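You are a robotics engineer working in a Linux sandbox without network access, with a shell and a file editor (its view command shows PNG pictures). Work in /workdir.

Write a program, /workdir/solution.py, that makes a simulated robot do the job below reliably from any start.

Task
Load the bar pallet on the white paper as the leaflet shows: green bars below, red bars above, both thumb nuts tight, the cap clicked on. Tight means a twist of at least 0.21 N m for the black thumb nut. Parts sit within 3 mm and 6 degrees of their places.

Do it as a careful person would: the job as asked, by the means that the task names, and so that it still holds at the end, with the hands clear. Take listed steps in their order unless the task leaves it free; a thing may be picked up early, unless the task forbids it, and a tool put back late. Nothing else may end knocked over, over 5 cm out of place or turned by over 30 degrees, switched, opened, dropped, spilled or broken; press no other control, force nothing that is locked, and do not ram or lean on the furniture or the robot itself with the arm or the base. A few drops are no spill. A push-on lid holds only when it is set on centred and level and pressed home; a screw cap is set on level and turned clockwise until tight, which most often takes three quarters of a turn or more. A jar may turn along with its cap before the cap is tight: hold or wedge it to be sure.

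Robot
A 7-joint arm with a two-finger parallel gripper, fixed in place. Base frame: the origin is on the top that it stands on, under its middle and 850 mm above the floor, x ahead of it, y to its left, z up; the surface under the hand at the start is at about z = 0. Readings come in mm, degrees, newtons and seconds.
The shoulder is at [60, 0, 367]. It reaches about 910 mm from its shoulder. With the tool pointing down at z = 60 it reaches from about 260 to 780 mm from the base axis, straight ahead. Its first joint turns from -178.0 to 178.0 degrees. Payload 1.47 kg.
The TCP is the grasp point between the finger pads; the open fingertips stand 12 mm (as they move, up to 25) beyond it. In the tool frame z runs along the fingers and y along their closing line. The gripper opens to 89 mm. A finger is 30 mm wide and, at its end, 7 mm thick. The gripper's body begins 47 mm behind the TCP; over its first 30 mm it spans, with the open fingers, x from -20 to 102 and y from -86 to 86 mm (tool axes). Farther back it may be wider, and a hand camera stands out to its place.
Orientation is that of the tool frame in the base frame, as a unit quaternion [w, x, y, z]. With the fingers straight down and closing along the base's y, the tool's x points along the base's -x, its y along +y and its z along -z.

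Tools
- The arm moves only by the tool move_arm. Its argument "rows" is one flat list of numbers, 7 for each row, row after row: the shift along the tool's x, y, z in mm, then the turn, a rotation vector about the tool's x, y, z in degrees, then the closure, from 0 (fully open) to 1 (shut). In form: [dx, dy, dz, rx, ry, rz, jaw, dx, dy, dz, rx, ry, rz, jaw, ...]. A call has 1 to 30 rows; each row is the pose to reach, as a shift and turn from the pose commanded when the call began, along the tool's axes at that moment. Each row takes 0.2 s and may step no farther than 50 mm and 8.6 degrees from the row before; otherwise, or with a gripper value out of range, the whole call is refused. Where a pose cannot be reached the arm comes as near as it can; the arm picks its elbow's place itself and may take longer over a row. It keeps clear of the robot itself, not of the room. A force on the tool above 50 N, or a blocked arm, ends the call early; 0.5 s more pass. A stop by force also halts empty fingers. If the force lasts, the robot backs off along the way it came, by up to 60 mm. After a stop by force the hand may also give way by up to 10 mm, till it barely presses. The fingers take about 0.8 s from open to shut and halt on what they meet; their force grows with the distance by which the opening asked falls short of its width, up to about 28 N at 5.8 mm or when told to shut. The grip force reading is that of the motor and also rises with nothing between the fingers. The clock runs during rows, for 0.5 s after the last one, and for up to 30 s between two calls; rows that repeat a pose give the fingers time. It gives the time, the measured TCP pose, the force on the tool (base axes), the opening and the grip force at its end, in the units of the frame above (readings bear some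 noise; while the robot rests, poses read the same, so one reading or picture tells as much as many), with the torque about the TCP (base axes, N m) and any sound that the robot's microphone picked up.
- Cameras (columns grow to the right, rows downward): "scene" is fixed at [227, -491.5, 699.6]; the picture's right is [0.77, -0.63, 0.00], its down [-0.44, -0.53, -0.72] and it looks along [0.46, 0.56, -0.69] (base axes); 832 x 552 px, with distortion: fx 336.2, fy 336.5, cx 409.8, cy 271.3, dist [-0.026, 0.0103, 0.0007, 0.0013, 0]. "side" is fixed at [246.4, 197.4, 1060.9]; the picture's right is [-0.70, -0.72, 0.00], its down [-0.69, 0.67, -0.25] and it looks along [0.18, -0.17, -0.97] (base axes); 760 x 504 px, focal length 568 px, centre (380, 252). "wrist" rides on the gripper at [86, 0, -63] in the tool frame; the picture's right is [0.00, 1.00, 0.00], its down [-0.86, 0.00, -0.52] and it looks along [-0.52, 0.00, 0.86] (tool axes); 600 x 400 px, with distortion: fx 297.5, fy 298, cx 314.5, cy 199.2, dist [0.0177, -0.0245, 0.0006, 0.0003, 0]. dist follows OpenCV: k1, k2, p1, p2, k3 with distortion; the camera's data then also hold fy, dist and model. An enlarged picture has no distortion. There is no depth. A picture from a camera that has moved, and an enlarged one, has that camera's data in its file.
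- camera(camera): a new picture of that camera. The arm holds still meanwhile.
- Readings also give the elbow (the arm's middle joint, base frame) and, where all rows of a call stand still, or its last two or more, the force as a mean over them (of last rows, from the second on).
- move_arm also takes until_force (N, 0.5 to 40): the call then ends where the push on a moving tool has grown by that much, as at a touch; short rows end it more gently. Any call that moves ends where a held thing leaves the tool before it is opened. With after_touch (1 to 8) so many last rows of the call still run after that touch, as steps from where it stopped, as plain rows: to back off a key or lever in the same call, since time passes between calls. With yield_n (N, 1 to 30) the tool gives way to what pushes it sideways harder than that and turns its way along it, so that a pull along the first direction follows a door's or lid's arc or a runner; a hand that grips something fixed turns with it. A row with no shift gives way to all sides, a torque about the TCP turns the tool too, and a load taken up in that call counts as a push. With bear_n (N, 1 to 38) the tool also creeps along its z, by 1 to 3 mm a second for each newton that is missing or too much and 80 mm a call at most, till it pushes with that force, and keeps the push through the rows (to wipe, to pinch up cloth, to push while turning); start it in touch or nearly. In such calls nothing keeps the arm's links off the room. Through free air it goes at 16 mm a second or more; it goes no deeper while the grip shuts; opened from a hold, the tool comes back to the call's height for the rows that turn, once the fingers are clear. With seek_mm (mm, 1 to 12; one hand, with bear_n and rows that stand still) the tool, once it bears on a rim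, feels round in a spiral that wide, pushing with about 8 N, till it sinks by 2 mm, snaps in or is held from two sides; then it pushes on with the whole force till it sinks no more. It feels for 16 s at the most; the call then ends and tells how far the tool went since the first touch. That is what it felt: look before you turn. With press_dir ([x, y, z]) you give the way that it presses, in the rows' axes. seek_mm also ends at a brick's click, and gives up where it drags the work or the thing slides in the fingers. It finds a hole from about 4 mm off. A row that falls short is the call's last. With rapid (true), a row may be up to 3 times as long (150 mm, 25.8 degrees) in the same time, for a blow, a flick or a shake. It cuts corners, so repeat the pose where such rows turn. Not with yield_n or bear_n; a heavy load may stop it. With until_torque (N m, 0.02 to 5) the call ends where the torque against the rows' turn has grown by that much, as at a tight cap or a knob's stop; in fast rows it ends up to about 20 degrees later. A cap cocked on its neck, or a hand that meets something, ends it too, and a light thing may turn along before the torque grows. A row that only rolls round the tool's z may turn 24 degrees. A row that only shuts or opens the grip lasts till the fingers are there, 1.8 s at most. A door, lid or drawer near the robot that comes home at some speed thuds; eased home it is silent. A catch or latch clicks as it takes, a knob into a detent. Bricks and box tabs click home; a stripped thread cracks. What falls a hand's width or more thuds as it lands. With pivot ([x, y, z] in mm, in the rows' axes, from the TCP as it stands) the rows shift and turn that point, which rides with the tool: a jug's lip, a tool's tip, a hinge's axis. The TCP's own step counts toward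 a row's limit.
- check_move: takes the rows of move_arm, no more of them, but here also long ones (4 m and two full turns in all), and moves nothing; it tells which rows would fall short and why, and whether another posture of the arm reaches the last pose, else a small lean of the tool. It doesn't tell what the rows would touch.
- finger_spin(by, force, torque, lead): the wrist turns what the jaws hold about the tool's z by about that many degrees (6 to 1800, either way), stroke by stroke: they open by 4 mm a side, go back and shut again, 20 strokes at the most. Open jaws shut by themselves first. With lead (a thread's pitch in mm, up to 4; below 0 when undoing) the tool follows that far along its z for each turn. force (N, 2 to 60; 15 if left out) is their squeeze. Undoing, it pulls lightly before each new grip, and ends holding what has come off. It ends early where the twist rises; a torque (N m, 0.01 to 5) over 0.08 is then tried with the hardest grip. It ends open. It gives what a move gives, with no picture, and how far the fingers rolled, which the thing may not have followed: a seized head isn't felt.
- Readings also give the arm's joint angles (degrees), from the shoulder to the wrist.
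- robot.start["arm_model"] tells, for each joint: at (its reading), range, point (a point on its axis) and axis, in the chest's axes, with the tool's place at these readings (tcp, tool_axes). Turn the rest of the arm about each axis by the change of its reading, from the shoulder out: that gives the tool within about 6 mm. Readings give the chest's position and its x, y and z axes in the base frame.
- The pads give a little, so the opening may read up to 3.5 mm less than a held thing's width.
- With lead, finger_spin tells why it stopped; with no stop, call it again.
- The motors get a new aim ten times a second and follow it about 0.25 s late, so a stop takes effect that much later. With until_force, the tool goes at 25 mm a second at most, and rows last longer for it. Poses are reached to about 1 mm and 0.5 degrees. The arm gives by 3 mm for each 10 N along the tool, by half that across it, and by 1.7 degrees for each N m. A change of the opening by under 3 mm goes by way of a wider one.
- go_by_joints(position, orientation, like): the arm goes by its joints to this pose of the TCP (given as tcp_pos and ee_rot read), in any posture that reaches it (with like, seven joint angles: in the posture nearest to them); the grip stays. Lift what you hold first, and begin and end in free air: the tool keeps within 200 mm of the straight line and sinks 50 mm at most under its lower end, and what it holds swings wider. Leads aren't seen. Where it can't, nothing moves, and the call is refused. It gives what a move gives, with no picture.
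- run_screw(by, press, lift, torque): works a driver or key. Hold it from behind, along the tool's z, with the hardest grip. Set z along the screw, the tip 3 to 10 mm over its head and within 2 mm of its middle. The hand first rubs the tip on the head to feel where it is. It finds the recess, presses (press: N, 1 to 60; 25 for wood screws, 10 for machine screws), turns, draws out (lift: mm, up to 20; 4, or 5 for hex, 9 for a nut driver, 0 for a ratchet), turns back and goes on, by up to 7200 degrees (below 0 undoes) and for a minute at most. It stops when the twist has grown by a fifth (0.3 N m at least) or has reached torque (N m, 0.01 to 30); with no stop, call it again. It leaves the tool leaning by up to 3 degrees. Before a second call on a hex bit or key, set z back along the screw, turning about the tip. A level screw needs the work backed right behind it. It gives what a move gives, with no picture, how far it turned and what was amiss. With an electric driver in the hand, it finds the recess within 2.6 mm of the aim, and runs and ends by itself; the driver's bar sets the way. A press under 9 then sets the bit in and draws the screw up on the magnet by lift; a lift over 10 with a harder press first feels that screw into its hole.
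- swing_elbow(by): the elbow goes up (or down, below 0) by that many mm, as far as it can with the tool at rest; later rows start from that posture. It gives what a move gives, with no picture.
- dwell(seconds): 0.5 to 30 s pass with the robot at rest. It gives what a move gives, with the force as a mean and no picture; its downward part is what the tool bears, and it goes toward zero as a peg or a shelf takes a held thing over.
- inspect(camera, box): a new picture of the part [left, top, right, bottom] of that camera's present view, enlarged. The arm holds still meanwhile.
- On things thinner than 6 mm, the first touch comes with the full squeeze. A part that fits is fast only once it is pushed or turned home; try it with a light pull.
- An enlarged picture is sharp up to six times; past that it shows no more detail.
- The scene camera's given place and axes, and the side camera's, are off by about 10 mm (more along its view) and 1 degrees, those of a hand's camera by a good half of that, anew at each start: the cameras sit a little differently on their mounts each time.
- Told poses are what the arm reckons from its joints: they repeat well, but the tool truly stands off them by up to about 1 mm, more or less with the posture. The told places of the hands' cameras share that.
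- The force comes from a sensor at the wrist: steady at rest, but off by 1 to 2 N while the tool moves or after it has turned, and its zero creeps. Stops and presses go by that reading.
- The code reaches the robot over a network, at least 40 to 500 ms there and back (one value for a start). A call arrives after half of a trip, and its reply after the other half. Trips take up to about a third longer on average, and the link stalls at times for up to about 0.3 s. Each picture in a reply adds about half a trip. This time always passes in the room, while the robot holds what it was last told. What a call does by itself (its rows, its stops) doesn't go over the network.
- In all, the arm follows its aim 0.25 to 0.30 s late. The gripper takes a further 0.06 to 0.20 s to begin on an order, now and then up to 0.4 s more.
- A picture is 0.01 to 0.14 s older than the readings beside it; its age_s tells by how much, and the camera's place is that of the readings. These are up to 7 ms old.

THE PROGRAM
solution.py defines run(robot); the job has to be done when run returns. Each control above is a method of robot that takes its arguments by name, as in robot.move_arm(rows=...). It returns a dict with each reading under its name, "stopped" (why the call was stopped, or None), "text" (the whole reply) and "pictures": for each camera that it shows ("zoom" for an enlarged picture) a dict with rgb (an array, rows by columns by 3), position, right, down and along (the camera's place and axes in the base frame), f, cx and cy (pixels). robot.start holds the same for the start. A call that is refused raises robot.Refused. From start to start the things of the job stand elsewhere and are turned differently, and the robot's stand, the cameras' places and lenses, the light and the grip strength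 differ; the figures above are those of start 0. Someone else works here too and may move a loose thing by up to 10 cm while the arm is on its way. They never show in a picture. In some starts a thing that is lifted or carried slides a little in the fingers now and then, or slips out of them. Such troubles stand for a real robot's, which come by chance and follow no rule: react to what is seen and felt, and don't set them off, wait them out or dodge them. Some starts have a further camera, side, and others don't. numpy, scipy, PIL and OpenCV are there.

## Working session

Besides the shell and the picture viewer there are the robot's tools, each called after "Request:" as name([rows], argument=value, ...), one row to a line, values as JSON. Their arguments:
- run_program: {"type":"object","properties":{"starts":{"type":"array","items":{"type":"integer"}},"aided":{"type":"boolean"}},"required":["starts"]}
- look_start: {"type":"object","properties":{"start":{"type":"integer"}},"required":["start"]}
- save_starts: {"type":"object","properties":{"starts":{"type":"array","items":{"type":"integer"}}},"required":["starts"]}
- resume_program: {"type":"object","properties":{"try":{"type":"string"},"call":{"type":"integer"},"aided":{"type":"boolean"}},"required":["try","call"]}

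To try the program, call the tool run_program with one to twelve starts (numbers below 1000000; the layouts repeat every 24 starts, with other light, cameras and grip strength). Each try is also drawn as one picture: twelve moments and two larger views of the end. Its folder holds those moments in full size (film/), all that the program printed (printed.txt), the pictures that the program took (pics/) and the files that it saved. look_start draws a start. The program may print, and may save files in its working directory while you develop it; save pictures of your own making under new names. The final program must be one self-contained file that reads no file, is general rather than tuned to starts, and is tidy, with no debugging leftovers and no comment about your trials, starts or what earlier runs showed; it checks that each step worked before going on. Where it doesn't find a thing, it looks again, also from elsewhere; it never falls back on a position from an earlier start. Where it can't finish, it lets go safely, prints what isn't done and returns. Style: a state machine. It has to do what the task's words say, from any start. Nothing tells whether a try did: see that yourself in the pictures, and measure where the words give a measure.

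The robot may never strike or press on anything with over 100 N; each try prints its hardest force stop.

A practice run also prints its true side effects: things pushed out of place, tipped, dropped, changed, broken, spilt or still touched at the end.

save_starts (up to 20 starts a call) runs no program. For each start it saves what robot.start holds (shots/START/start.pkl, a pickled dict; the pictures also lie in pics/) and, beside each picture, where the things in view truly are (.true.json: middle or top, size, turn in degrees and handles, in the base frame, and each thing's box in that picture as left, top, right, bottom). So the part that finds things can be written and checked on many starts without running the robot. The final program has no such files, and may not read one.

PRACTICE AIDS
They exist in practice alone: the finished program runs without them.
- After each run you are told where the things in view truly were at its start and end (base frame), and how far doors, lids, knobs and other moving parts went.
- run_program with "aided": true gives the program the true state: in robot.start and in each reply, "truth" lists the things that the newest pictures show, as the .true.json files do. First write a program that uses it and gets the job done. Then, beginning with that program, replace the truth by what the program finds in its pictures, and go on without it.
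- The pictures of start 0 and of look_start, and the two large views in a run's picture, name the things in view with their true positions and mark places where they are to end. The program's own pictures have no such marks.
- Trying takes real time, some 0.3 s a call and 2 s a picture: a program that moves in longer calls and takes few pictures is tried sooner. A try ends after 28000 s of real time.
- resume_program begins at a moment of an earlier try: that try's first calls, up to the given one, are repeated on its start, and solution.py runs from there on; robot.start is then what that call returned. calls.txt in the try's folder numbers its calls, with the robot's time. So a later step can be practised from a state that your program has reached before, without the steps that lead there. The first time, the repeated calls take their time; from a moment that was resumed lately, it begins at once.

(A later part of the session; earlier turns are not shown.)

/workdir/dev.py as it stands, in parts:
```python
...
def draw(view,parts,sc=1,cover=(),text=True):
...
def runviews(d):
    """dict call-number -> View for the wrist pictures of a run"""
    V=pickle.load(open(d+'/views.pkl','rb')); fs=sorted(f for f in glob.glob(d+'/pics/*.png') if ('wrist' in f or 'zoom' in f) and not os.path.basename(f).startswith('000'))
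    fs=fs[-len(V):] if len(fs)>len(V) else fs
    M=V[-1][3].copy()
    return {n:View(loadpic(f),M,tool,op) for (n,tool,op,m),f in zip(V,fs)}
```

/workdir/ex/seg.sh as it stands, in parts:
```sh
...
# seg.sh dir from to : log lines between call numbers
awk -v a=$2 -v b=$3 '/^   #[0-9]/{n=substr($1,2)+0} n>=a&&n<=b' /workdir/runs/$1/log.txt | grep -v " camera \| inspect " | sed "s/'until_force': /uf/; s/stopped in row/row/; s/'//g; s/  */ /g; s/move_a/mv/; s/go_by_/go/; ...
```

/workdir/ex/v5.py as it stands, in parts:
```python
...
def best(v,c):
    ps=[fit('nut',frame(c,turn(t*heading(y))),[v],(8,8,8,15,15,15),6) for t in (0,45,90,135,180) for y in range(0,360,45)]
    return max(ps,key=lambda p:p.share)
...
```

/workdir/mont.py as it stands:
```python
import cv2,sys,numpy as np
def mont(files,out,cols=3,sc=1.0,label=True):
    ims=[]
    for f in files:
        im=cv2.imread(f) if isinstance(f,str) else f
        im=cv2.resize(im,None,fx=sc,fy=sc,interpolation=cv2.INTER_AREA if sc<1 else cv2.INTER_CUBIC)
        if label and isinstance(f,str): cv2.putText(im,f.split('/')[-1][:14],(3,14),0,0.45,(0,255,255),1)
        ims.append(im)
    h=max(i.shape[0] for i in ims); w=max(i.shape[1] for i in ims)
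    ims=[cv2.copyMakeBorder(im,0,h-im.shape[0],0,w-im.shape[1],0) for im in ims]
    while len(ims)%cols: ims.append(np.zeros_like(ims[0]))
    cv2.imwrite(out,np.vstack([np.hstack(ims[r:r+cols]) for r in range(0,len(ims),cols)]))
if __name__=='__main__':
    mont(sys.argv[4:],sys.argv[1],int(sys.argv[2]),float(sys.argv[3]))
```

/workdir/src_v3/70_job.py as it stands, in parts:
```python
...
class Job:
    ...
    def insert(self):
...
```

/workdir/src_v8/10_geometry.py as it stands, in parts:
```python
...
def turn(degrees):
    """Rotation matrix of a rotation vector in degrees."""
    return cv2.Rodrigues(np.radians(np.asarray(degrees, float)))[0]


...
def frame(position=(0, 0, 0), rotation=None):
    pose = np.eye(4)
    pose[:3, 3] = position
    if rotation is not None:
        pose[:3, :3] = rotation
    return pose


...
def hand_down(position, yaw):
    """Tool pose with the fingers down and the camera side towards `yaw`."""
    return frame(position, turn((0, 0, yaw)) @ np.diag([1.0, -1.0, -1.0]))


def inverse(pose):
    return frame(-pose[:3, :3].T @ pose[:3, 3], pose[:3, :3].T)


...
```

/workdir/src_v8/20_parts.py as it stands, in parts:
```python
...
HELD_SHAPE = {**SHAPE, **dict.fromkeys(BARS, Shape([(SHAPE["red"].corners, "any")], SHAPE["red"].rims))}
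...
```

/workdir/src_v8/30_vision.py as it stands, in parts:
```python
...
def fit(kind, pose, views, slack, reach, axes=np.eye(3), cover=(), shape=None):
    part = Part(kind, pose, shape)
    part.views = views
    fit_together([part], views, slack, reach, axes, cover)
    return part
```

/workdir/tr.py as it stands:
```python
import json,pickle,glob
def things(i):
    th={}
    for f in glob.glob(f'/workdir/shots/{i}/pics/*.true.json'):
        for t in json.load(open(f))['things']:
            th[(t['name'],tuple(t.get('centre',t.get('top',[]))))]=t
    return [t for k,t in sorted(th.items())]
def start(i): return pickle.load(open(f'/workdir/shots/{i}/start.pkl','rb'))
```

```bash
cd /workdir; awk '/^CHOOSE/{n++} n>=16&&n<=17' runs/028_start91/log.txt | grep -v " camera \| inspect " | sed "s/'until_force': /uf/; s/STOP stopped in row/row/; s/: touchw.*//" | cut -c1-150 | head -120
```

```text
CHOOSE red
  target red [ 324.9 -363.5   22.8] y81.2 t0.0 0.0 tool [ 327.  -349.7   48.2] y81.2 t0.0 cpu 0.1
APPROACH red
   #487 848s go_by_ [ 351.7 -194.1  200.4] F [ 0.8 -0.5  2.3] o 38.3  [-33 -10   0 152   0  39  22]  
   #488 852s go_by_ [ 357.2 -195.6  199.8] F [-0.1 -0.2  0.6] o 38.3  [ -28   -9   -5  150   -1   39 -133]  
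   #489 853s go_by_ [ 327.4 -350.1  164.9] F [ 0.  -0.4  1.4] o 38.3  [ -51   10   -1  135    0   35 -134]  
   #492 856s move_a [ 335.2 -305.4  195.1] F [ 0.  -0.3  1.6] o 38.3    
   #495 860s go_by_ [ 330.6 -350.4  164.6] F [-0.1 -0.2  1.6] o 38.3  [ -50   10   -2  134    1   35 -128]  
  target red [ 327.7 -364.2   15.9] y75.2 t0.3 0.59 tool [ 331.2 -350.6   41.3] y75.2 t0.3 cpu 0.8
PICK red
   #496 861s move_a [ 331.  -350.3   83.2] F [ 0.  -0.5  1.7] o 38.3    
   #498 864s move_a [ 331.5 -350.5   41.7] F [ 0.   0.  -0.3] o 38.3 {uf7}   
   #499 865s move_a [ 331.5 -350.5   41.9] F [0.1 0.  0.2] o 24.8    
   #500 866s move_a [ 331.6 -350.3   71.2] F [-0.1 -0.3 -2. ] o 24.8    
   #501 868s move_a [ 330.6 -350.5  164.9] F [ 0.2  0.1 -1.7] o 24.8    
ALIGN red
   #502 869s go_by_ [ 358.7 -195.5  200.8] F [ 0.   0.3 -1.6] o 24.8  [ -33   -9    0  150    0   39 -128]  
   #503 872s go_by_ [435.6  -6.  183.9] F [ 0.5 -0.8 -0.5] o 24.8  [-12  -3  11 147   1  36 -27]  
   #504 875s go_by_ [512.4 183.6 166.6] F [ 0.3 -0.6 -1. ] o 24.8  [ 21  17   1 124   0  39  66]  
   #505 876s move_a [512.3 183.6 146.5] F [ 0.4 -0.5 -0.7] o 24.8    
  held [-12.   -0.1  24.4   0.3  24.    0.4] 0.52
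  pallet True [473.5 163.8  -0.1] y46.2 t0.0 0.85
ALIGN red
SET_DOWN red
   #508 880s go_by_ [444.5  42.5 223.5] F [ 0.5 -0.6 -0.5] o 24.8  [  8  -7  -1 143   0  44  -8]  
   #509 883s go_by_ [376.2 -97.5 300.3] F [ 0.5 -0.1 -1.4] o 24.8  [-17 -26   0 146   0  60 -90]  
  held [-15.3  -1.4  30.    6.8  84.9   5.5] 0.62
   #512 890s go_by_ [496.1 -61.4 200. ] F [ 0.3 -0.6 -0.8] o 24.8  [-10   6   2 133   0  41  -4]  
   #513 892s go_by_ [532.1 -75.5 165.1] F [ 1.3  1.8 -0.4] o 24.8  [ -7  54   0  67  -4 105  -3]  
   #515 894s move_a [414.9 -71.7  92.4] F [ 1.2  1.7 -0.2] o 24.8    
   #516 896s move_a [416.1 -71.5  78.9] F [-0.1  0.2  0.5] o 24.8 {uf5}  row 5
   #517 898s move_a [504.2 -73.7 164.8] F [-0.4 -0.1 -1.8] o 24.8    
SET_DOWN red
   #518 901s go_by_ [375.9 -97.2 299.7] F [-1.5 -0.9 -4.3] o 24.8  [-18 -26   1 146   1  60  90]  
  held [-17.4  -2.3  32.3   7.8  87.1   5.7] 0.51
   #521 908s go_by_ [ 465.7 -140.7  199.8] F [-0.8 -2.3 -2. ] o 24.8  [-17   4  -2 136   0  41  16]  
   #522 910s go_by_ [ 496.3 -155.6  165. ] F [-0.2 -0.1 -2.9] o 24.8  [-27  48   1  77  11  99  16]  
   #524 912s move_a [410.6 -77.5  94.4] F [-0.1 -0.5 -2.5] o 24.8    
   #525 914s move_a [410.9 -78.1  79.2] F [-0.6  0.1  0.7] o 24.8 {uf5}  row 5
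   #526 916s move_a [ 475.9 -137.5  164.1] F [-0.2  0.2 -1.6] o 24.8    
SET_DOWN red
   #527 918s go_by_ [475.6  14.  231.9] F [-0.3 -1.9 -1.9] o 24.8  [ -6  11   1 119  14  70 -44]  
   #528 920s go_by_ [473.1 166.  300.7] F [-1.5 -0.7 -3.8] o 24.8  [  7  -3  15 125   1  58 -91]  
  held [-18.1  -1.   33.3   7.7  87.1   5.7] 0.5
   #531 927s go_by_ [528.1 -28.7 233.3] F [-0.4 -0.5 -1.8] o 24.8  [ -5  23   6 101 -10  78 -63]  
   #532 930s go_by_ [ 583.  -224.8  165.5] F [ 0.3  0.3 -0.4] o 24.8  [-11  75  -4  30 -22 113 -34]  
   #534 932s move_a [ 475.1 -264.8   94. ] F [ 0.2  0.5 -0.3] o 24.8    
   #535 934s move_a [ 474.7 -264.5   75. ] F [ 0.6 -0.5  0.2] o 24.8 {uf5}  row 6
   #536 936s move_a [ 562.3 -231.3  164.3] F [-0.2  0.1 -1.9] o 24.8    
SET_DOWN red
   #537 939s go_by_ [ 456.5 -155.6  200.3] F [-1.  -2.6 -1.9] o 24.8  [-21   3   0 136   0  41 -31]  
   #538 942s go_by_ [472.8 166.  300.1] F [-0.9 -1.9 -3. ] o 24.8  [ 21  -3   1 125   0  58  90]  
  held [-17.8  -2.1  32.3   8.2  85.    5.3] 0.52
   #541 951s go_by_ [495.2  12.1 165.3] F [-0.3  0.2 -1.4] o 24.8  [ 13  38  -1  94 -20  89 -18]  
   #543 953s move_a [407.2 -64.   92.7] F [ 0.2  0.  -1.6] o 24.8    
   #544 954s move_a [408.  -63.9  79.3] F [0.  0.3 0. ] o 24.8 {uf5}  row 5
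   #545 956s move_a [473.8  -5.6 164.5] F [-0.2  0.  -1.7] o 24.8    
SET_DOWN red
   #546 959s go_by_ [375.  -97.2 300.2] F [-1.1 -2.3 -3.3] o 24.8  [-17 -26   0 146   0  60 -90]  
  held [-12.2  -1.1  24.6   5.7  77.7   5.3] 0.77
   #549 967s go_by_ [ 371.  -197.1  199.5] F [-1.1 -2.  -3.4] o 24.8  [-37  -7   4 148   1  39  36]  
   #550 969s go_by_ [ 364.6 -378.9  164.7] F [-1.1 -0.8 -5.8] o 24.8  [-65  36   0  99  32  77  36]  
   #552 971s move_a [ 411.2 -286.5   90.7] F [-0.8 -1.1 -5.3] o 24.8    
   #553 973s move_a [ 411.5 -286.3   73.4] F [ 0.1 -0.1 -1.3] o 24.8 {uf5}  row 6
   #554 975s move_a [ 374.1 -360.1  164.9] F [-0.1  0.  -1.7] o 24.8    
SET_DOWN red
   #555 977s go_by_ [ 374.9 -228.9  231.8] F [ 0.  -0.4 -0.9] o 24.8  [-47  -2   2 136  24  56  53]  
   #556 979s go_by_ [375.6 -98.1 299.8] F [-0.1 -0.9 -0.2] o 24.8  [-18 -26   0 146   0  59  90]  
  held [ 13.4   0.1  21.8 171.9  -2.4  49.3] 0.52
   #559 987s go_by_ [ 353.9 -194.6  200.6] F [ 0.5 -1.1  1.6] o 24.8  [-32 -10  -1 151   0  39  27]  
   #560 988s go_by_ [ 350.4 -211.1  182.8] F [ 0.  -0.9  0.1] o 24.8  [-37   4 -10 138  26  56  21]  
   #561 990s go_by_ [ 346.7 -227.7  165.9] F [ 0.5  0.3 -0.9] o 24.8  [-58  24   0 121  33  78  27]  
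   #563 992s move_a [ 367.1 -126.6  118.4] F [ 0.6  0.4 -0.6] o 24.8    
   #564 994s move_a [ 367.6 -126.6   86.8] F [ 0.2  0.1 -1.7] o 24.8 {uf5}   
   #565 996s move_a [ 367.5 -126.4   79.8] F [-0.2  0.2  0.3] o 24.8 {uf4}  row 6
   #566 997s move_a [ 367.5 -126.5   79.7] F [-0.1 -0.1  0.2] o 38.3    
   #567 999s move_a [ 346.2 -226.1  165.4] F [-0.1 -0.2  0.1] o 38.3    
CHOOSE red
  target red [ 334.5 -339.3   11.3] y-104.7 t0.5 0.96 tool [ 330.8 -353.    36.6] y-104.7 t0.5 cpu 0.1
APPROACH red
   #568 1000s go_by_ [ 338.7 -290.4  165.7] F [-0.2 -0.3  0.2] o 38.3  [-56  15   1 126  21  58  38]  
   #569 1002s go_by_ [ 330.5 -354.3  165.1] F [-0.5 -1.   0.9] o 38.3  [-49  11  -3 133   2  36  50]  
```

```bash
cd /workdir; awk '/^CHOOSE/{n++} n>=17&&n<=20' runs/028_start91/log.txt | grep -v " camera \| inspect " | sed "s/'until_force': /uf/; s/STOP stopped in row/row/; s/: touchw.*//" | grep -v "go_by_" | cut -c1-130 | head -100; grep -n "red" runs/028_start91/log.txt | sed -n 1,8p | cut -c1-100
```

```text
CHOOSE red
  target red [ 334.5 -339.3   11.3] y-104.7 t0.5 0.96 tool [ 330.8 -353.    36.6] y-104.7 t0.5 cpu 0.1
APPROACH red
CHOOSE red
  target red [ 368.4 -118.4   14.3] y69.1 t0.0 0.0 tool [ 373.3 -105.3   39.7] y69.1 t0.0 cpu 0.1
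APPROACH red
CHOOSE red
  target red [373.8 -82.2  14.1] y78.0 t0.3 0.78 tool [376.9 -68.5  39.5] y78.0 t0.3 cpu 0.1
APPROACH red
  target red [374.  -82.7  14.6] y77.9 t0.2 0.76 tool [376.9 -69.   40. ] y77.9 t0.2 cpu 0.2
PICK red
   #579 1015s move_a [376.9 -69.2  81.9] F [-0.5 -1.4  2.1] o 38.3    
   #581 1018s move_a [376.5 -69.1  40. ] F [ 0.2 -0.1 -0.1] o 38.3 {uf7}   
   #582 1019s move_a [376.4 -69.2  39.9] F [ 0.1 -0.9  0.3] o 24.8    
   #583 1020s move_a [376.1 -68.7  70.2] F [-0.2 -0.1 -1.9] o 24.8    
   #584 1022s move_a [376.5 -69.  165.6] F [-0.1  0.3 -1.7] o 24.8    
ALIGN red
   #586 1027s move_a [512.5 183.9 146. ] F [ 0.2 -0.4 -1. ] o 24.8    
  held [-13.5  -0.6  26.5  -0.1   2.7  -0.1] 0.99
  pallet True [473.5 163.7  -0.1] y46.1 t0.0 0.87
  pin 3 goal [512.2 182.5  83.2] y-43.9 t2.7
INSERT red
   #589 1031s move_a [512.2 182.2 121.7] F [ 0.3 -0.5 -0.7] o 24.8    
   #590 1033s move_a [512.8 182.8  89.2] F [-0.1  0.1 -1.5] o 24.8 {uf7}   
   #591 1035s move_a [513.  182.7  82.7] F [-0.6 -0.2  0.5] o 24.8 {uf7}  row 6
CHECK red
   #592 1036s move_a [512.2 182.1  83.2] F [ 0.4 -0.3  0.5] o 31.7    
   #593 1038s move_a [511.9 182.5 165.1] F [-0.1 -0.2 -0.1] o 32.4    
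  pallet True [473.4 163.5  -0.1] y46.1 t0.0 0.84
  on pin -0.5 ((0.76), [0.2, 0.5])
CHOOSE red
  target strap [ 621.3 -103.6   20.1] y45.0 t0.2 0.98 tool [ 621.2 -103.5   39.2] y45.0 t0.2 cpu 0.4
APPROACH strap
   #596 1041s move_a [512.2 182.7 165.1] F [ 0.1 -0.2 -0.1] o 64.4    
  target strap [ 621.5 -104.2   19.6] y45.0 t0.1 1.0 tool [ 621.5 -104.2   38.7] y45.0 t0.1 cpu 0.2
PICK strap
   #601 1049s move_a [ 621.8 -104.4   81.2] F [-0.2 -0.1  0.1] o 64.4    
   #603 1052s move_a [ 621.6 -104.1   39. ] F [0.1 0.2 0. ] o 64.4 {uf7}   
   #604 1054s move_a [ 621.8 -104.1   39.1] F [0.5 0.1 0.2] o 50.0    
   #605 1055s move_a [ 621.5 -103.6   68.9] F [-0.2  0.1 -1. ] o 50.0    
   #606 1057s move_a [ 620.8 -104.2  164.9] F [ 0.2  0.1 -1.1] o 50.0    
ALIGN strap
   #608 1059s move_a [422.7 212.5 141.5] F [ 0.   0.  -1.1] o 50.0    
  held [ 0.3  0.4 23.8 -0.  -0.  -0.2] 0.87
  pallet True [473.9 164.2  -0.1] y46.1 t0.1 0.74
   #611 1064s move_a [473.2 164.3 135.9] F [ 0.2  0.2 -1.2] o 50.0    
  pin 2 goal [473.5 164.3  97.7] y45.9 t0.1
INSERT strap
   #612 1065s move_a [473.7 164.5 124.4] F [ 0.  -0.1 -1.3] o 50.0    
   #613 1067s move_a [473.6 164.3 103.5] F [ 0.  -0.4 -1.1] o 50.0 {uf7}   
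   #614 1069s move_a [474.1 164.3  96.8] F [-0.6 -0.1  0.5] o 50.0 {uf7}  row 6
CHECK strap
   #615 1070s move_a [473.4 164.   96.9] F [0.  0.  0.1] o 57.6    
   #616 1072s move_a [473.3 163.9 165.2] F [ 0.   0.2 -0.1] o 57.6    
  pallet True [473.8 164.1  -0.1] y46.2 t0.1 0.74
  on pin -0.1 ((0.9), [0.1, 0.1])
25:    red [554.5  48.7  12.1] y72.8 t0.3 1.0 0.8
26:    red [ 493.3 -279.4   12.3] y-87.1 t0.7 1.0 0.92
28:    red [ 122.2 -180.4   12.1] y92.6 t0.5 1.0 0.96
35:    red [386.8 -58.4  16.3] y45.1 t0.7 0.96 0.81
38:    red [ 323.2 -166.1   16. ] y136.9 t0.5 0.86 0.77
274:  target red [554.5  48.7  12.1] y72.8 t0.3 1.0 tool [558.5  62.1  37.5] y72.8 t0.3 cpu 0.1
275:APPROACH red
278:  target red [554.1  47.5  11.5] y73.1 t0.1 0.98 tool [558.2  60.9  36.9] y73.1 t0.1 cpu 0.5
```

```bash
cd /workdir; awk '/^CHOOSE/{n++} n>=12&&n<=15' runs/028_start91/log.txt | grep -v " camera \| inspect " | sed "s/'until_force': /uf/; s/STOP stopped in row/row/; s/: touchw.*//" | grep "^[A-Z]\|target\|held\|   red\|mount" | cut -c1-130 | head -60; awk '/^CHOOSE/{n++} n>=8&&n<=10' runs/028_start91/log.txt | grep "^[A-Z]\|target\|held\|   red\|mount" | cut -c1-130 | head -60
```

```text
CHOOSE red
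  target red [ 322.1 -167.4   15.1] y136.9 t0.6 0.84 tool [ 311.7 -158.    40.5] y-43.1 t0.6 cpu 0.1
APPROACH red
  target red [ 322.6 -166.    14.8] y137.1 t0.2 0.73 tool [ 312.3 -156.5   40.2] y-42.9 t0.2 cpu 0.4
PICK red
ALIGN red
  held [15.  -0.8 24.2  0.   0.1  0.1] 0.89
INSERT red
CHECK red
CHOOSE red
  target red [ 121.6 -181.    12.1] y93.1 t0.0 0.75 tool [ 121.  -170.5   37.2] y-86.9 t8.0 cpu 0.4
APPROACH red
  target red [ 121.6 -180.7   11.7] y93.0 t0.1 0.88 tool [ 121.1 -170.2   36.8] y-87.0 t7.9 cpu 0.6
PICK red
ALIGN red
  held [14.7 -0.6 24.2 -0.   7.9 -0.1] 0.88
INSERT red
CHECK red
CHOOSE red
SURVEY red
  mount [0.2, 1.2, -2.3, 0.0, -0.2, -0.1] pallet ('[473.5 164.3  -0.2] y46.1 t0.1', (0.92), 475)
    red [381.9 189.5  20.7] y131.0 t0.5 0.92 0.69
    red [ 734.  -225.5   63.4] y-129.4 t16.9 0.71 0.57
CHOOSE red
  target red [381.9 189.5  20.7] y131.0 t0.5 0.92 tool [372.6 199.9  46. ] y-49.0 t0.5 cpu 0.1
APPROACH red
  target red [382.  190.7  20.5] y133.1 t0.5 0.78 tool [372.2 200.8  45.9] y-46.9 t0.5 cpu 0.5
PICK red
ALIGN red
  held [30.5 -0.9  9.7 -0.4 -1.8 -0.5] 0.72
ALIGN red
SET_DOWN red
  held [ 7.2 -1.7  2.2 -0.8 22.7 -4.1] 0.5
SET_DOWN red
  held [15.4 -2.2 -4.4 -0.3 30.9 -3.9] 0.61
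SET_DOWN red
  held [16.  -1.9 -6.1 -9.7 31.6 -3.6] 0.72
SET_DOWN red
  held [  2.6  -1.7 -11.2 -12.6  49.7  -4.2] 0.74
SET_DOWN red
  held [ 6.4 -0.8  0.5 -7.5 21.7 -4.5] 0.57
CHOOSE divider
  target red [554.5  48.7  12.1] y72.8 t0.3 1.0 tool [558.5  62.1  37.5] y72.8 t0.3 cpu 0.1
APPROACH red
  target red [554.1  47.5  11.5] y73.1 t0.1 0.98 tool [558.2  60.9  36.9] y73.1 t0.1 cpu 0.5
PICK red
ALIGN red
   #210 369s move_a [452.5 125.2 165.1] F [-0.6 -0.6 -0.7] o 0.0   STOP stopped in row 1: the held thing left the tool; the comman
ALIGN red
SURVEY red
  mount [0.2, 1.2, -2.3, 0.0, -0.2, -0.1] pallet ('[472.1 164.7  -0.2] y45.2 t0.1', (0.91), 586)
    red [ 493.3 -279.7   12.3] y-87.2 t0.6 1.0 0.93
    red [ 122.4 -180.4   12.6] y92.7 t0.5 0.99 0.97
    red [386.7 -58.7  16.2] y44.9 t0.6 0.96 0.84
    red [ 323.  -166.2   16.1] y136.9 t0.4 0.89 0.78
    red [ 735.2 -224.3   63.2] y-131.9 t17.6 0.75 0.57
    red [382.7 191.9  32.3] y-49.1 t13.0 0.66 0.49
CHOOSE red
  target red [382.7 191.9  32.3] y-49.1 t13.0 0.66 tool [384.2 191.   58.4] y-49.2 t5.1 cpu 0.4
APPROACH red
  target red [380.3 194.4  30.7] y-46.9 t13.2 0.64 tool [388.4 186.5  59.2] y-47.1 t5.2 cpu 1.1
PICK red
   #256 446s move_a [389.2 190.5 105.4] F [1.3 0.6 1.7] o 0.0   STOP stopped in row 2: the held thing left the tool; the commanded
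ALIGN red
SURVEY red
  mount [0.2, 1.2, -2.3, 0.0, -0.2, -0.1] pallet ('[472.3 164.7  -0.2] y45.2 t0.1', (0.93), 694)
    red [386.5 -59.   15.5] y45.0 t0.8 1.0 0.87
    red [ 493.1 -279.5   12.2] y-87.2 t0.7 0.99 0.9
    red [ 122.3 -180.6   12.8] y92.8 t0.3 0.97 0.96
    red [ 323.1 -166.3   16.3] y136.9 t0.5 0.95 0.87
CHOOSE red
  target red [386.5 -59.   15.5] y45.0 t0.8 1.0 tool [396.6 -49.5  41. ] y45.0 t0.8 cpu 0.1
APPROACH red
  target red [386.6 -59.1  15. ] y44.9 t0.4 1.0 tool [396.4 -49.4  40.5] y44.9 t0.4 cpu 0.4
PICK red
ALIGN red
  held [-14.1  -0.4  24.6  -0.   -0.3  -0. ] 0.99
INSERT red
CHECK red
SETTLE red
CHECK red
```

```bash
cd /workdir; for s in 69 93 98; do echo $s; grep "^[A-Z]\|held\|camera\|^  pin" runs/028_start$s/log.txt | awk '/^ALIGN/{a++} /^PICK/{a=0} /camera/{c=$1} /held/{if(a>1||prev)print prevline, "\n", c, $0; prevline=""; if(a==1)prevline=c" "$0}' | grep -v "^ *$" | cut -c1-80 | head -30; done; cat ex/t2.py; grep -n "HELD_SHAPE" -B1 -A4 src/20_parts.py src/30_vision.py src/40_detect.py | head -40
```

```text
69
#159   held [ 7.1 -0.2 31.5 -0.4 -3.4 -0.6] 0.83 
 #163   held [14.5 -0.6 24.4  0.2  0.  -0. ] 0.93
 #167   held [ 7.3  0.  31.8  0.2 -3.4 -0.5] 0.87
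 #171   held [14.5 -0.5 24.8  0.1 -0.3 -0.1] 0.99
 #175   held [ 7.1 -0.5 31.5  0.1 -3.4 -0.6] 0.87
 #179   held [14.6 -0.5 24.9  0.3 -0.1 -0.2] 0.95
 #183   held [ 7.4 -0.5 31.6 -0.3 -3.3 -0.5] 0.87
 #187   held [13.7 -0.9 24.7 -0.  -0.1 -0.1] 0.97
#210   held [ 7.1 -0.2 32.6 -0.3 -3.6 -0.7] 0.84 
 #214   held [14.5 -0.5 25.7  0.3 -0.3  0. ] 0.92
 #218   held [14.4  0.2 25.6  0.3 -0.3  0.7] 0.75
#320   held [-11.1  -0.4  29.6  -0.1   3.6  -0. ] 1.0 
 #323   held [-11.7  -0.5  30.2  -0.    3.6  -0.1] 0.96
93
#220   held [23.2  0.2 17.2  0.  -8.   1.2] 0.69 
 #224   held [12.  -0.7 25.1 -0.  -0.9 -0.1] 0.96
#244   held [14.2 -0.1 23.6  0.7  5.8  0.9] 0.74 
 #247   held [14.3 -0.9 23.3  1.9  7.5  0.3] 0.87
#296   held [-11.7  -0.6  27.7  -0.    3.5  -0.1] 1.0 
 #299   held [-11.3  -0.8  27.6  -0.    3.5  -0.1] 0.99
#354   held [-9.3 -0.4 26.  -0.2  9.5  0.8] 0.64 
 #357   held [-12.7  -1.   24.   -0.1  -1.3  -0.1] 1.0
 #360   held [-10.1  -0.4  23.6  -0.9   2.2   0.6] 0.85
 #363   held [-12.6  -0.7  25.8  -0.9   2.2   0.2] 0.91
98
#324   held [13.6 -0.  27.6 -0.6 -3.1 -0.1] 0.91 
 #327   held [13.7 -0.1 27.9 -0.6 -3.1 -0.1] 0.94
#351   held [-14.9   0.4  28.4   0.    0.1   0.1] 0.66 
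 #361   held [-15.   -0.1  28.1   0.    0.1   0.2] 0.66
#383   held [16.2  0.3 23.1 -0.  -3.6 -0.1] 0.95 
 #387   held [16.3  0.1 23.2 -0.  -3.5 -0.1] 1.0
import sys,re; sys.path.insert(0,'/workdir'); sys.path.insert(0,'/workdir/ex')
from dev import *
def views_of(d,k):
    V=runviews('runs/'+d); log=open('runs/'+d+'/log.txt').read().split('\n')
    mi=[i for i,l in enumerate(log) if l.startswith('  mount')][k]; si=max(i for i,l in enumerate(log[:mi]) if l.startswith('SURVEY'))
    views=[V[int(l.split()[0][1:])] for l in log[si:mi] if "camera {'camera': 'wrist'" in l]
    M=np.array(eval(re.search(r'mount (\[[^\]]*\])',log[mi]).group(1))); M=frame(M[:3],turn(M[3:]))
    for v in views: v.mount=M
    return views
def PD(p): return '%s y%.0f t%.0f sh %.2f ag %.2f sc %d'%(p.middle.round(),yaw_of(p.pose),tilt_of(p.pose),p.share,p.agreed,p.score)
if __name__=='__main__':
  for d in sys.argv[1:]:
    views=views_of(d,0); slack, starts = (8, 8, 6, 6, 6, 6), []
    for view in views:
        chart = overhead(view, TIPPED[2, 3])
        for pose in chart.matches("pallet", ramp(darkness(chart, 190), 0.5, 0.9), 0.5, np.arange(0, 360, 8), 12, TIPPED)[:2]:
            starts += [pose, flat(*pose[:2, 3], 0, yaw_of(pose) + 180) @ TIPPED]
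    rough = [fit("pallet", pose, views, slack, 16) for pose in starts]
    print(d,len(views),len(starts))
    for s,p in sorted(zip(starts,rough),key=lambda a:-a[1].score)[:7]:
        f=max((fit("pallet", pose, views, slack, 5) for pose in (p.pose, half_turn(p.pose))),key=lambda q:q.score)
        print('   ',s[:2,3].round(),round(yaw_of(s)),'->',PD(p),' -> ',PD(f))
src/20_parts.py-74-# From close by a bar's bevels show as double lines and its ends gleam, so only its outline counts.
src/20_parts.py:75:HELD_SHAPE = {**SHAPE, **dict.fromkeys(BARS, Shape([(SHAPE["red"].corners, "any")], SHAPE["red"].rims))}
src/20_parts.py-76-
src/20_parts.py-77-
src/20_parts.py-78-def seat_on_pallet(kind, pin):
src/20_parts.py-79-    """Where a part belongs, in the pallet's frame."""
```

```bash
cd /workdir; cat src/30_vision.py; cat dev.py
```

```text
# ---------------------------------------------------------------- pictures and model fitting

class View:
    """One picture with its camera; `mount` corrects the told place of the hand camera."""

    def __init__(self, picture, mount=None, tool=None, opening=None):
        self.rgb = cv2.GaussianBlur(np.asarray(picture["rgb"], np.float32), (0, 0), 0.6)
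        self.height, self.width = self.rgb.shape[:2]
        axes = np.array([picture["right"], picture["down"], picture["along"]], float).T
        self.told = frame(picture["position"], Rotation.from_matrix(axes).as_matrix())
        self.focal = np.array([picture["f"], picture.get("fy", picture["f"])], float)
        self.centre = np.array([picture["cx"], picture["cy"]], float) - 0.5
        self.dist = np.array(picture.get("dist", np.zeros(5)), float)
        self.mount = np.eye(4) if mount is None else mount
        self.tool, self.opening = tool, opening
        self.blocked = np.zeros((self.height, self.width), np.uint8)
        if tool is not None:
            for box in finger_boxes(opening):
                self.paint(self.blocked, carry(tool, block(*box)), 1, self.focal[0] / 100)
            for points in STAND:
                self.paint(self.blocked, points, 1, 1)

    @property
    def pose(self):
        return self.told @ self.mount

    @property
    def eye(self):
        return self.pose[:3, 3]

    def project(self, points, pose=None):
        local = carry(inverse(self.pose if pose is None else pose), points)
        depth = np.maximum(local[..., 2], 1.0)
        x, y = local[..., 0] / depth, local[..., 1] / depth
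        k1, k2, p1, p2 = self.dist[:4]
        r2 = np.minimum(x * x + y * y, 2.6)
        gain = 1 + k1 * r2 + k2 * r2 * r2
        bent = np.stack([x * gain + 2 * p1 * x * y + p2 * (r2 + 2 * x * x),
                         y * gain + 2 * p2 * x * y + p1 * (r2 + 2 * y * y)], -1)
        return bent * self.focal + self.centre

    def rays(self, pixels):
        flat_xy = ((np.asarray(pixels, float).reshape(-1, 1, 2) - self.centre) / self.focal)
        xy = cv2.undistortPoints(flat_xy, np.eye(3), self.dist).reshape(-1, 2)
        return unit(np.c_[xy, np.ones(len(xy))]) @ self.pose[:3, :3].T

    def on_level(self, pixels, z):
        """Where the pixels' rays meet the level z."""
        rays = self.rays(pixels)
        return self.eye + rays * ((z - self.eye[2]) / np.minimum(rays[:, 2:], -1e-3))

    def scale(self, point):
        """Pixels per millimetre at a point."""
        return self.focal[0] / max((np.asarray(point) - self.eye) @ self.pose[:3, 2], 1.0)

    def inside(self, pixels, margin=2):
        u, v = pixels[..., 0], pixels[..., 1]
        return (u >= margin) & (v >= margin) & (u < self.width - 1 - margin) & (v < self.height - 1 - margin)

    def lookup(self, image, pixels):
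        u = np.clip(np.round(pixels[..., 0]).astype(int), 0, self.width - 1)
        v = np.clip(np.round(pixels[..., 1]).astype(int), 0, self.height - 1)
        return image[v, u]

    def sees(self, points, margin=2):
        pixels = self.project(points)
        return self.inside(pixels, margin) & (self.lookup(self.blocked, pixels) == 0)

    def paint(self, image, corners, value, grow):
        """Fill the outline of a convex solid, grown by so many pixels."""
        corners = corners[(corners - self.eye) @ self.pose[:3, 2] > 10]
        if len(corners) < 3:
            return
        hull = cv2.convexHull(np.clip(self.project(corners), -9000, 9000).round().astype(np.int32))
        cv2.fillConvexPoly(image, hull, value)
        cv2.polylines(image, [hull], True, value, max(1, int(2 * grow)))

    def heights(self, cover):
        """For each pixel, the height under which things are hidden by fingers or by `cover`."""
        image = np.full(self.blocked.shape, -99, np.float32)
        for corners in sorted(cover, key=lambda c: c[:, 2].max()):
            self.paint(image, corners, float(corners[:, 2].max()) - 3, 2)
        image[self.blocked > 0] = 9999
        return image


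def cue(rgb, name):
    """How strongly colours show a part's look, from about 0 to 1."""
    r, g, b = rgb[..., 0], rgb[..., 1], rgb[..., 2]
    top = np.maximum(np.maximum(r, g), b) + 12
    if name == "red":
        return (r - np.maximum(g, b) - 0.8 * np.maximum(g - b, 0)) / top
    if name == "green":
        return (g - np.maximum(r, 0.85 * b)) / top
    if name == "blue":
        return (b - np.maximum(r, 0.8 * g)) / top
    if name == "yellow":
        return (np.minimum(g, 1.1 * r) - b - 0.6 * np.maximum(0.75 * r - g, 0)) / top
    return 1 - np.log(top / 12) / 3


def outline(shape, pose, view, heights, spacing=4.0):
    """Visible points of a shape's edges: points (own frame), pixels, outward normals, cues."""
    points, ahead, cues = [], [], []
    for corners, name in shape.solids:
        pixels = np.clip(view.project(carry(pose, corners)), -9000, 9000)
        order = cv2.convexHull(pixels.astype(np.float32), returnPoints=False).ravel()
        order = np.r_[order, order[0]]
        along = np.r_[0, np.cumsum(np.linalg.norm(np.diff(pixels[order], axis=0), axis=1))]
        marks = np.arange(spacing / 2, along[-1], max(spacing, along[-1] / 260))
        side = np.searchsorted(along, marks, "right") - 1
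        a, b = corners[order[side]], corners[order[side + 1]]
        spot = a + (b - a) * ((marks - along[side]) / np.diff(along)[side])[:, None]
        points.append(spot)
        ahead.append(spot + 0.1 * unit(b - a))
        cues += [name] * len(spot)
    eye = carry(inverse(pose), view.eye)
    for ends, normals in shape.creases:
        if (normals @ unit(eye - ends.mean(0))).min() > 0.06:
            length = np.linalg.norm(np.diff(view.project(carry(pose, ends)), axis=0))
            spot = np.linspace(*ends, int(np.clip(length / spacing, 1, 90)) + 2)[1:-1]
            points.append(spot)
            ahead.append(spot + 0.1 * unit(ends[1] - ends[0]))
            cues += ["any"] * len(spot)
    for middle, normal, radius, name in shape.rims:
        if unit(eye - middle) @ normal < 0.3:
            continue
        a = unit(np.cross(normal, (0.6, 0.7, 0.3)))
        b = np.cross(a, normal)
        count = int(np.clip(9 * radius * view.scale(carry(pose, middle)) / spacing, 12, 48))
        angle = np.arange(count)[:, None] * 2 * np.pi / count
        spot = middle + radius * (np.cos(angle) * a + np.sin(angle) * b)
        points.append(spot)
        ahead.append(spot + 0.1 * (np.cos(angle) * b - np.sin(angle) * a))
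        cues += [name] * count
    points, ahead = np.vstack(points), np.vstack(ahead)
    pixels = view.project(carry(pose, points))
    tangents = unit(view.project(carry(pose, ahead)) - pixels)
    keep = view.inside(pixels, 3) & (view.lookup(heights, pixels) < carry(pose, points)[:, 2])
    return points[keep], pixels[keep], tangents[keep] @ np.array([[0, -1], [1, 0]]), np.array(cues)[keep]


def find_edges(view, pixels, normals, cues, reach):
    """Offset along each normal to the likeliest edge, and how clear that edge is (0 to 1)."""
    steps = np.arange(-reach - 2.5, reach + 2.51, 0.5)
    line = pixels[:, None] + steps[:, None] * normals[:, None]
    across = (normals @ np.array([[0, 1], [-1, 0]]))[:, None]
    profile = sum(cv2.remap(view.rgb, (line + k * across).astype(np.float32), None, cv2.INTER_LINEAR,
                            borderMode=cv2.BORDER_REPLICATE) for k in (-1, 0, 1)) / 3
    slope = np.linalg.norm(profile[:, 5:-3] - profile[:, 3:-5], axis=2)
    before, after = profile[:, :-8], profile[:, 8:]
    gate = np.ones_like(slope)
    for name in set(cues) - {"any"}:
        rows = cues == name
        drop = cue(before[rows], name) - cue(after[rows], name)
        gate[rows] = np.clip(drop / (0.1 if name in ("hole", "dark") else 0.2), 0, 1)
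    middle = slope[:, 1:-1]
    peak = (middle >= slope[:, :-2]) & (middle > slope[:, 2:])
    offsets = steps[5:-5]
    clear = peak * gate[:, 1:-1] * middle / (middle + 12) * (middle > 3)
    best = np.argmax(clear * np.exp(-0.5 * (offsets / (1.2 * reach)) ** 2), axis=1)
    rows = np.arange(len(best))
    a, b, c = (slope[rows, best + k] for k in range(3))
    fine = 0.25 * (a - c) / np.minimum(a - 2 * b + c, -1e-6)
    return offsets[best] + np.clip(fine, -0.25, 0.25), clear[rows, best]


def nudged(pose, change, axes):
    """A pose shifted along, and turned about, the given axes through its own origin."""
    return frame(pose[:3, 3] + axes @ change[:3], turn(axes @ change[3:6]) @ pose[:3, :3])


def match_edges(shape, pose, view, heights, reach):
    """Pair a shape's outline with edges: misses (pixels), clearness, span and how the misses move."""
    points, pixels, normals, cues = outline(shape, pose, view, heights)
    if len(points) < 8:
        return None
    span = float(np.clip(np.ceil(max(reach, 0.6) * view.scale(pose[:3, 3])), 2, 60))
    offsets, clear = find_edges(view, pixels, normals, cues, span)
    world = carry(pose, points)
    pull = np.stack([((view.project(world + 0.05 * axis) - pixels) * normals).sum(1) / 0.05 for axis in np.eye(3)], 1)
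    return offsets, clear, span, world, pull


def fit_together(parts, views, slack, reach, axes=np.eye(3), cover=(), mount_slack=None):
    """Fit parts to the edges in the views, setting each one's pose and its share of outline on an edge.

    `slack` is how far a pose may be off (mm and degrees, along `axes`) and `reach` how far to look
    for edges at first (mm). With `mount_slack` the hand camera's mount is fitted as well.
    """
    spread = np.maximum(np.r_[np.tile(slack, len(parts)), np.zeros(6) if mount_slack is None else mount_slack], 1e-4)
    state = np.zeros(len(spread))
    first, mount = [part.pose for part in parts], views[0].mount
    first_mount = mount.copy()
    heights = [view.heights(cover) for view in views]
    for narrowing in (1, 1, 0.6, 0.35, 0.2, 0.1, 0):
        found, owners, leeway = [], [], []
        for k, part in enumerate(parts):
            part.share = part.agreed = part.score = 0.0
            for view, hidden in zip(views, heights):
                match = match_edges(part.shape, part.pose, view, hidden, narrowing * reach)
                if match is None:
                    continue
                offsets, clear, span, world, pull = match
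                slopes = np.zeros((len(offsets), len(state)))
                slopes[:, 6 * k:6 * k + 6] = np.c_[pull @ axes, np.radians(np.cross(world - part.middle, pull)) @ axes]
                slopes[:, -6:] = -np.c_[pull @ view.pose[:3, :3],
                                        np.radians(np.cross(world - view.eye, pull)) @ view.pose[:3, :3]]
                found.append((slopes, offsets, clear, np.full(len(clear), span / 4)))
                owners.append(k)
                leeway.append(max(1.0, (0.9 if part.kind == "pallet" else 0.45) * view.scale(part.middle)))
        if not found:
            return
        slopes, offsets, clear, width = (np.concatenate(column) for column in zip(*found))
        step = np.zeros(len(state))
        for soft in (4, 2, 1, 1, 1):
            weight = clear / (1 + ((slopes @ step - offsets) / (soft * width)) ** 2) ** 2 / (1 + width ** 2)
            normal = slopes.T @ (slopes * weight[:, None]) + np.diag(spread ** -2.0)
            step = np.linalg.solve(normal, slopes.T @ (weight * offsets) - state / spread ** 2)
        state = state + step
        hits = [(np.abs(slopes @ step - offsets) < pixels) & (clear > 0.2)
                for (slopes, offsets, clear, _), pixels in zip(found, leeway)]
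        for k, part in enumerate(parts):
            part.pose = nudged(first[k], state[6 * k:6 * k + 6], axes)
            own = [hit for hit, owner in zip(hits, owners) if owner == k]
            shares = [hit.sum() / max(len(hit), 80 if part.kind == "pallet" else 20) for hit in own] or [0.0]
            part.share, part.agreed = max(shares), np.mean(shares)
            part.score = sum(hit.sum() - 0.7 * (~hit).sum() for hit in own)
        if mount_slack is not None:
            mount[:] = first_mount @ frame(state[-6:-3], turn(state[-3:]))


def fit(kind, pose, views, slack, reach, axes=np.eye(3), cover=(), shape=None):
    part = Part(kind, pose, shape)
    part.views = views
    fit_together([part], views, slack, reach, axes, cover)
    return part

import glob,json,pickle,sys,os,time
import numpy as np, cv2
from mont import mont
from tr import things,start
for _f in sorted(glob.glob('/workdir/src/*.py')): exec(compile(open(_f).read(),_f,'exec'))
np.set_printoptions(suppress=True,precision=2,linewidth=170)
def loadpic(f):
    p=json.load(open(f.replace('.png','.json'))); p['rgb']=cv2.imread(f)[...,::-1]; return p
def draw(view,parts,sc=1,cover=(),text=True):
    im=cv2.resize(np.clip(view.rgb,0,255).astype(np.uint8)[...,::-1].copy(),None,fx=sc,fy=sc,interpolation=cv2.INTER_CUBIC)
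    H=view.heights(cover)
    for part in parts:
        pts,px,n,c=outline(SHAPE[part.kind],part.pose,view,H)
        if len(px)==0: continue
        o,cl=find_edges(view,px,n,c,2.0)
        for p,nn,oo,k in zip(px,n,o,cl):
            q=((p+.5)*sc-.5); cv2.circle(im,(int(round(q[0])),int(round(q[1]))),0 if sc<1.5 else 1,(255,255,0) if abs(oo)<1.0 and k>.2 else (255,0,255),-1)
        if text:
            q=px.min(0)*sc; cv2.putText(im,'%s%d'%(part.kind[0],part.share*100),(int(q[0]),int(q[1])+8),0,.4,(0,255,255),1)
    return im
KN={'green':'green anodised bar','red':'red anodised bar','nut':'black thumb nut','cap':'blue cap','strap':'white strap','divider':'yellow divider','pallet':'bar pallet'}
def truth(i,kind):
    T=things(i%24); r=[np.array(t['centre']) for t in T if t['name']==KN[kind]]
    if kind=='pallet' and not r:
        d=[t for t in T if t['name']=='yellow divider'][0]; r=[carry(flat(*d['centre'][:2],0,d['yaw']),[163,-295,0])]
    return r
def runviews(d):
    """dict call-number -> View for the wrist pictures of a run"""
    V=pickle.load(open(d+'/views.pkl','rb')); fs=sorted(f for f in glob.glob(d+'/pics/*.png') if ('wrist' in f or 'zoom' in f) and not os.path.basename(f).startswith('000'))
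    fs=fs[-len(V):] if len(fs)>len(V) else fs
    M=V[-1][3].copy()
    return {n:View(loadpic(f),M,tool,op) for (n,tool,op,m),f in zip(V,fs)}
```

```bash
cd /workdir; cat > tmp/h.py <<'E'
import sys; sys.path.insert(0,'/workdir')
from dev import *
V=runviews('runs/028_start69')
ims=[]
for n in (167,171):
    v=V[n]; row=[]
    for h in ([7.3,0,31.8,0.2,-3.4,-0.5],[14.5,-0.5,24.8,0.1,-0.3,-0.1]):
        held=frame(h[:3],turn(h[3:]))@inverse(hand_down((0,0,0),0))
        for flip in (0,180):
            hh=frame(h[:3],turn(h[3:]))@inverse(hand_down((0,0,0),flip))
            p=fit('green',v.tool@hh,[v],(4,0.8,3,0.3,0.3,0.4),2,v.tool[:3,:3],shape=HELD_SHAPE['green'])
            print(n,h[0],flip,(inverse(v.tool)@p.pose)[:3,3],round(p.share,2),round(p.score))
            if flip==0 or p.score>best.score: best=p
        row.append(draw(v,[best],1))
    ims.append(np.hstack(row))
cv2.imwrite('tmp/a.png',np.vstack(ims))
E
python3 tmp/h.py
```

```text
167 7.3 0 [ 7.35  0.03 31.8 ] 0.67 61
167 7.3 180 [ 7.34  0.01 31.79] 0.88 108
167 14.5 0 [14.79 -0.08 24.91] 0.67 65
167 14.5 180 [14.79 -0.09 24.86] 0.94 126
171 7.3 0 [ 7.07 -0.34 31.77] 0.64 56
171 7.3 180 [ 7.06 -0.36 31.77] 0.84 102
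171 14.5 0 [14.49 -0.49 24.9 ] 0.73 80
171 14.5 180 [14.48 -0.49 24.85] 0.99 142
```

```bash
cd /workdir; cat > tmp/h.py <<'E'
import sys; sys.path.insert(0,'/workdir')
from dev import *
V=runviews('runs/028_start69')
v=V[167]; h=[14.5,-0.6,24.4,0.2,0,0]
hh=frame(h[:3],turn(h[3:]))@inverse(hand_down((0,0,0),180))
axes=v.tool[:3,:3]; expected=v.tool@hh
for reach in (5,3,2,1.2):
    p=fit('green',expected,[v],(4,0.8,3,0.3,0.3,0.4),reach,axes,shape=HELD_SHAPE['green'])
    print(reach,(inverse(v.tool)@p.pose)[:3,3],round(p.share,2),round(p.score))
pad=v.tool@frame((0,0,18))
for x,pitch in itertools.product((0,-10,10),(0,-9,9,-20,20)):
    q=fit('green',pad@frame((x,0,0),turn((0,pitch,0)))@inverse(pad)@expected,[v],(8,1,6,3,8,2),7,axes,shape=HELD_SHAPE['green'])
    print(x,pitch,(inverse(v.tool)@q.pose)[:3,3],round(q.share,2),round(q.score))
p=fit('green',expected,[v],(4,0.8,3,0.3,0.3,0.4),5,axes,shape=HELD_SHAPE['green'])
cv2.imwrite('tmp/a.png',draw(v,[p],2))
E
python3 tmp/h.py
```

```text
5 [14.77  0.58 24.77] 0.78 87
3 [14.78  0.59 24.76] 0.79 89
2 [14.78 -0.11 24.8 ] 0.94 126
1.2 [14.78 -0.11 24.8 ] 0.94 126
0 0 [14.8   0.38 24.77] 0.76 84
0 -9 [14.79  0.38 24.79] 0.76 84
0 9 [14.8   0.38 24.75] 0.76 84
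0 -20 [14.98 -0.32 25.77] 0.59 39
0 20 [14.8   0.36 24.72] 0.74 78
-10 0 [ 8.33  0.71 26.58] 0.66 58
-10 -9 [ 7.59 -0.34 31.49] 0.78 82
-10 9 [ 8.35  0.7  26.47] 0.66 56
-10 -20 [ 7.35  0.02 31.8 ] 0.87 106
-10 20 [ 9.47 -0.93 14.21] 0.38 -6
10 0 [27.02  0.66 21.4 ] 0.6 51
10 -9 [27.02  0.66 21.45] 0.59 49
10 9 [27.03  0.66 21.37] 0.6 50
10 -20 [23.03  0.37 18.87] 0.65 60
10 20 [26.83 -0.78 11.79] 0.53 34
```

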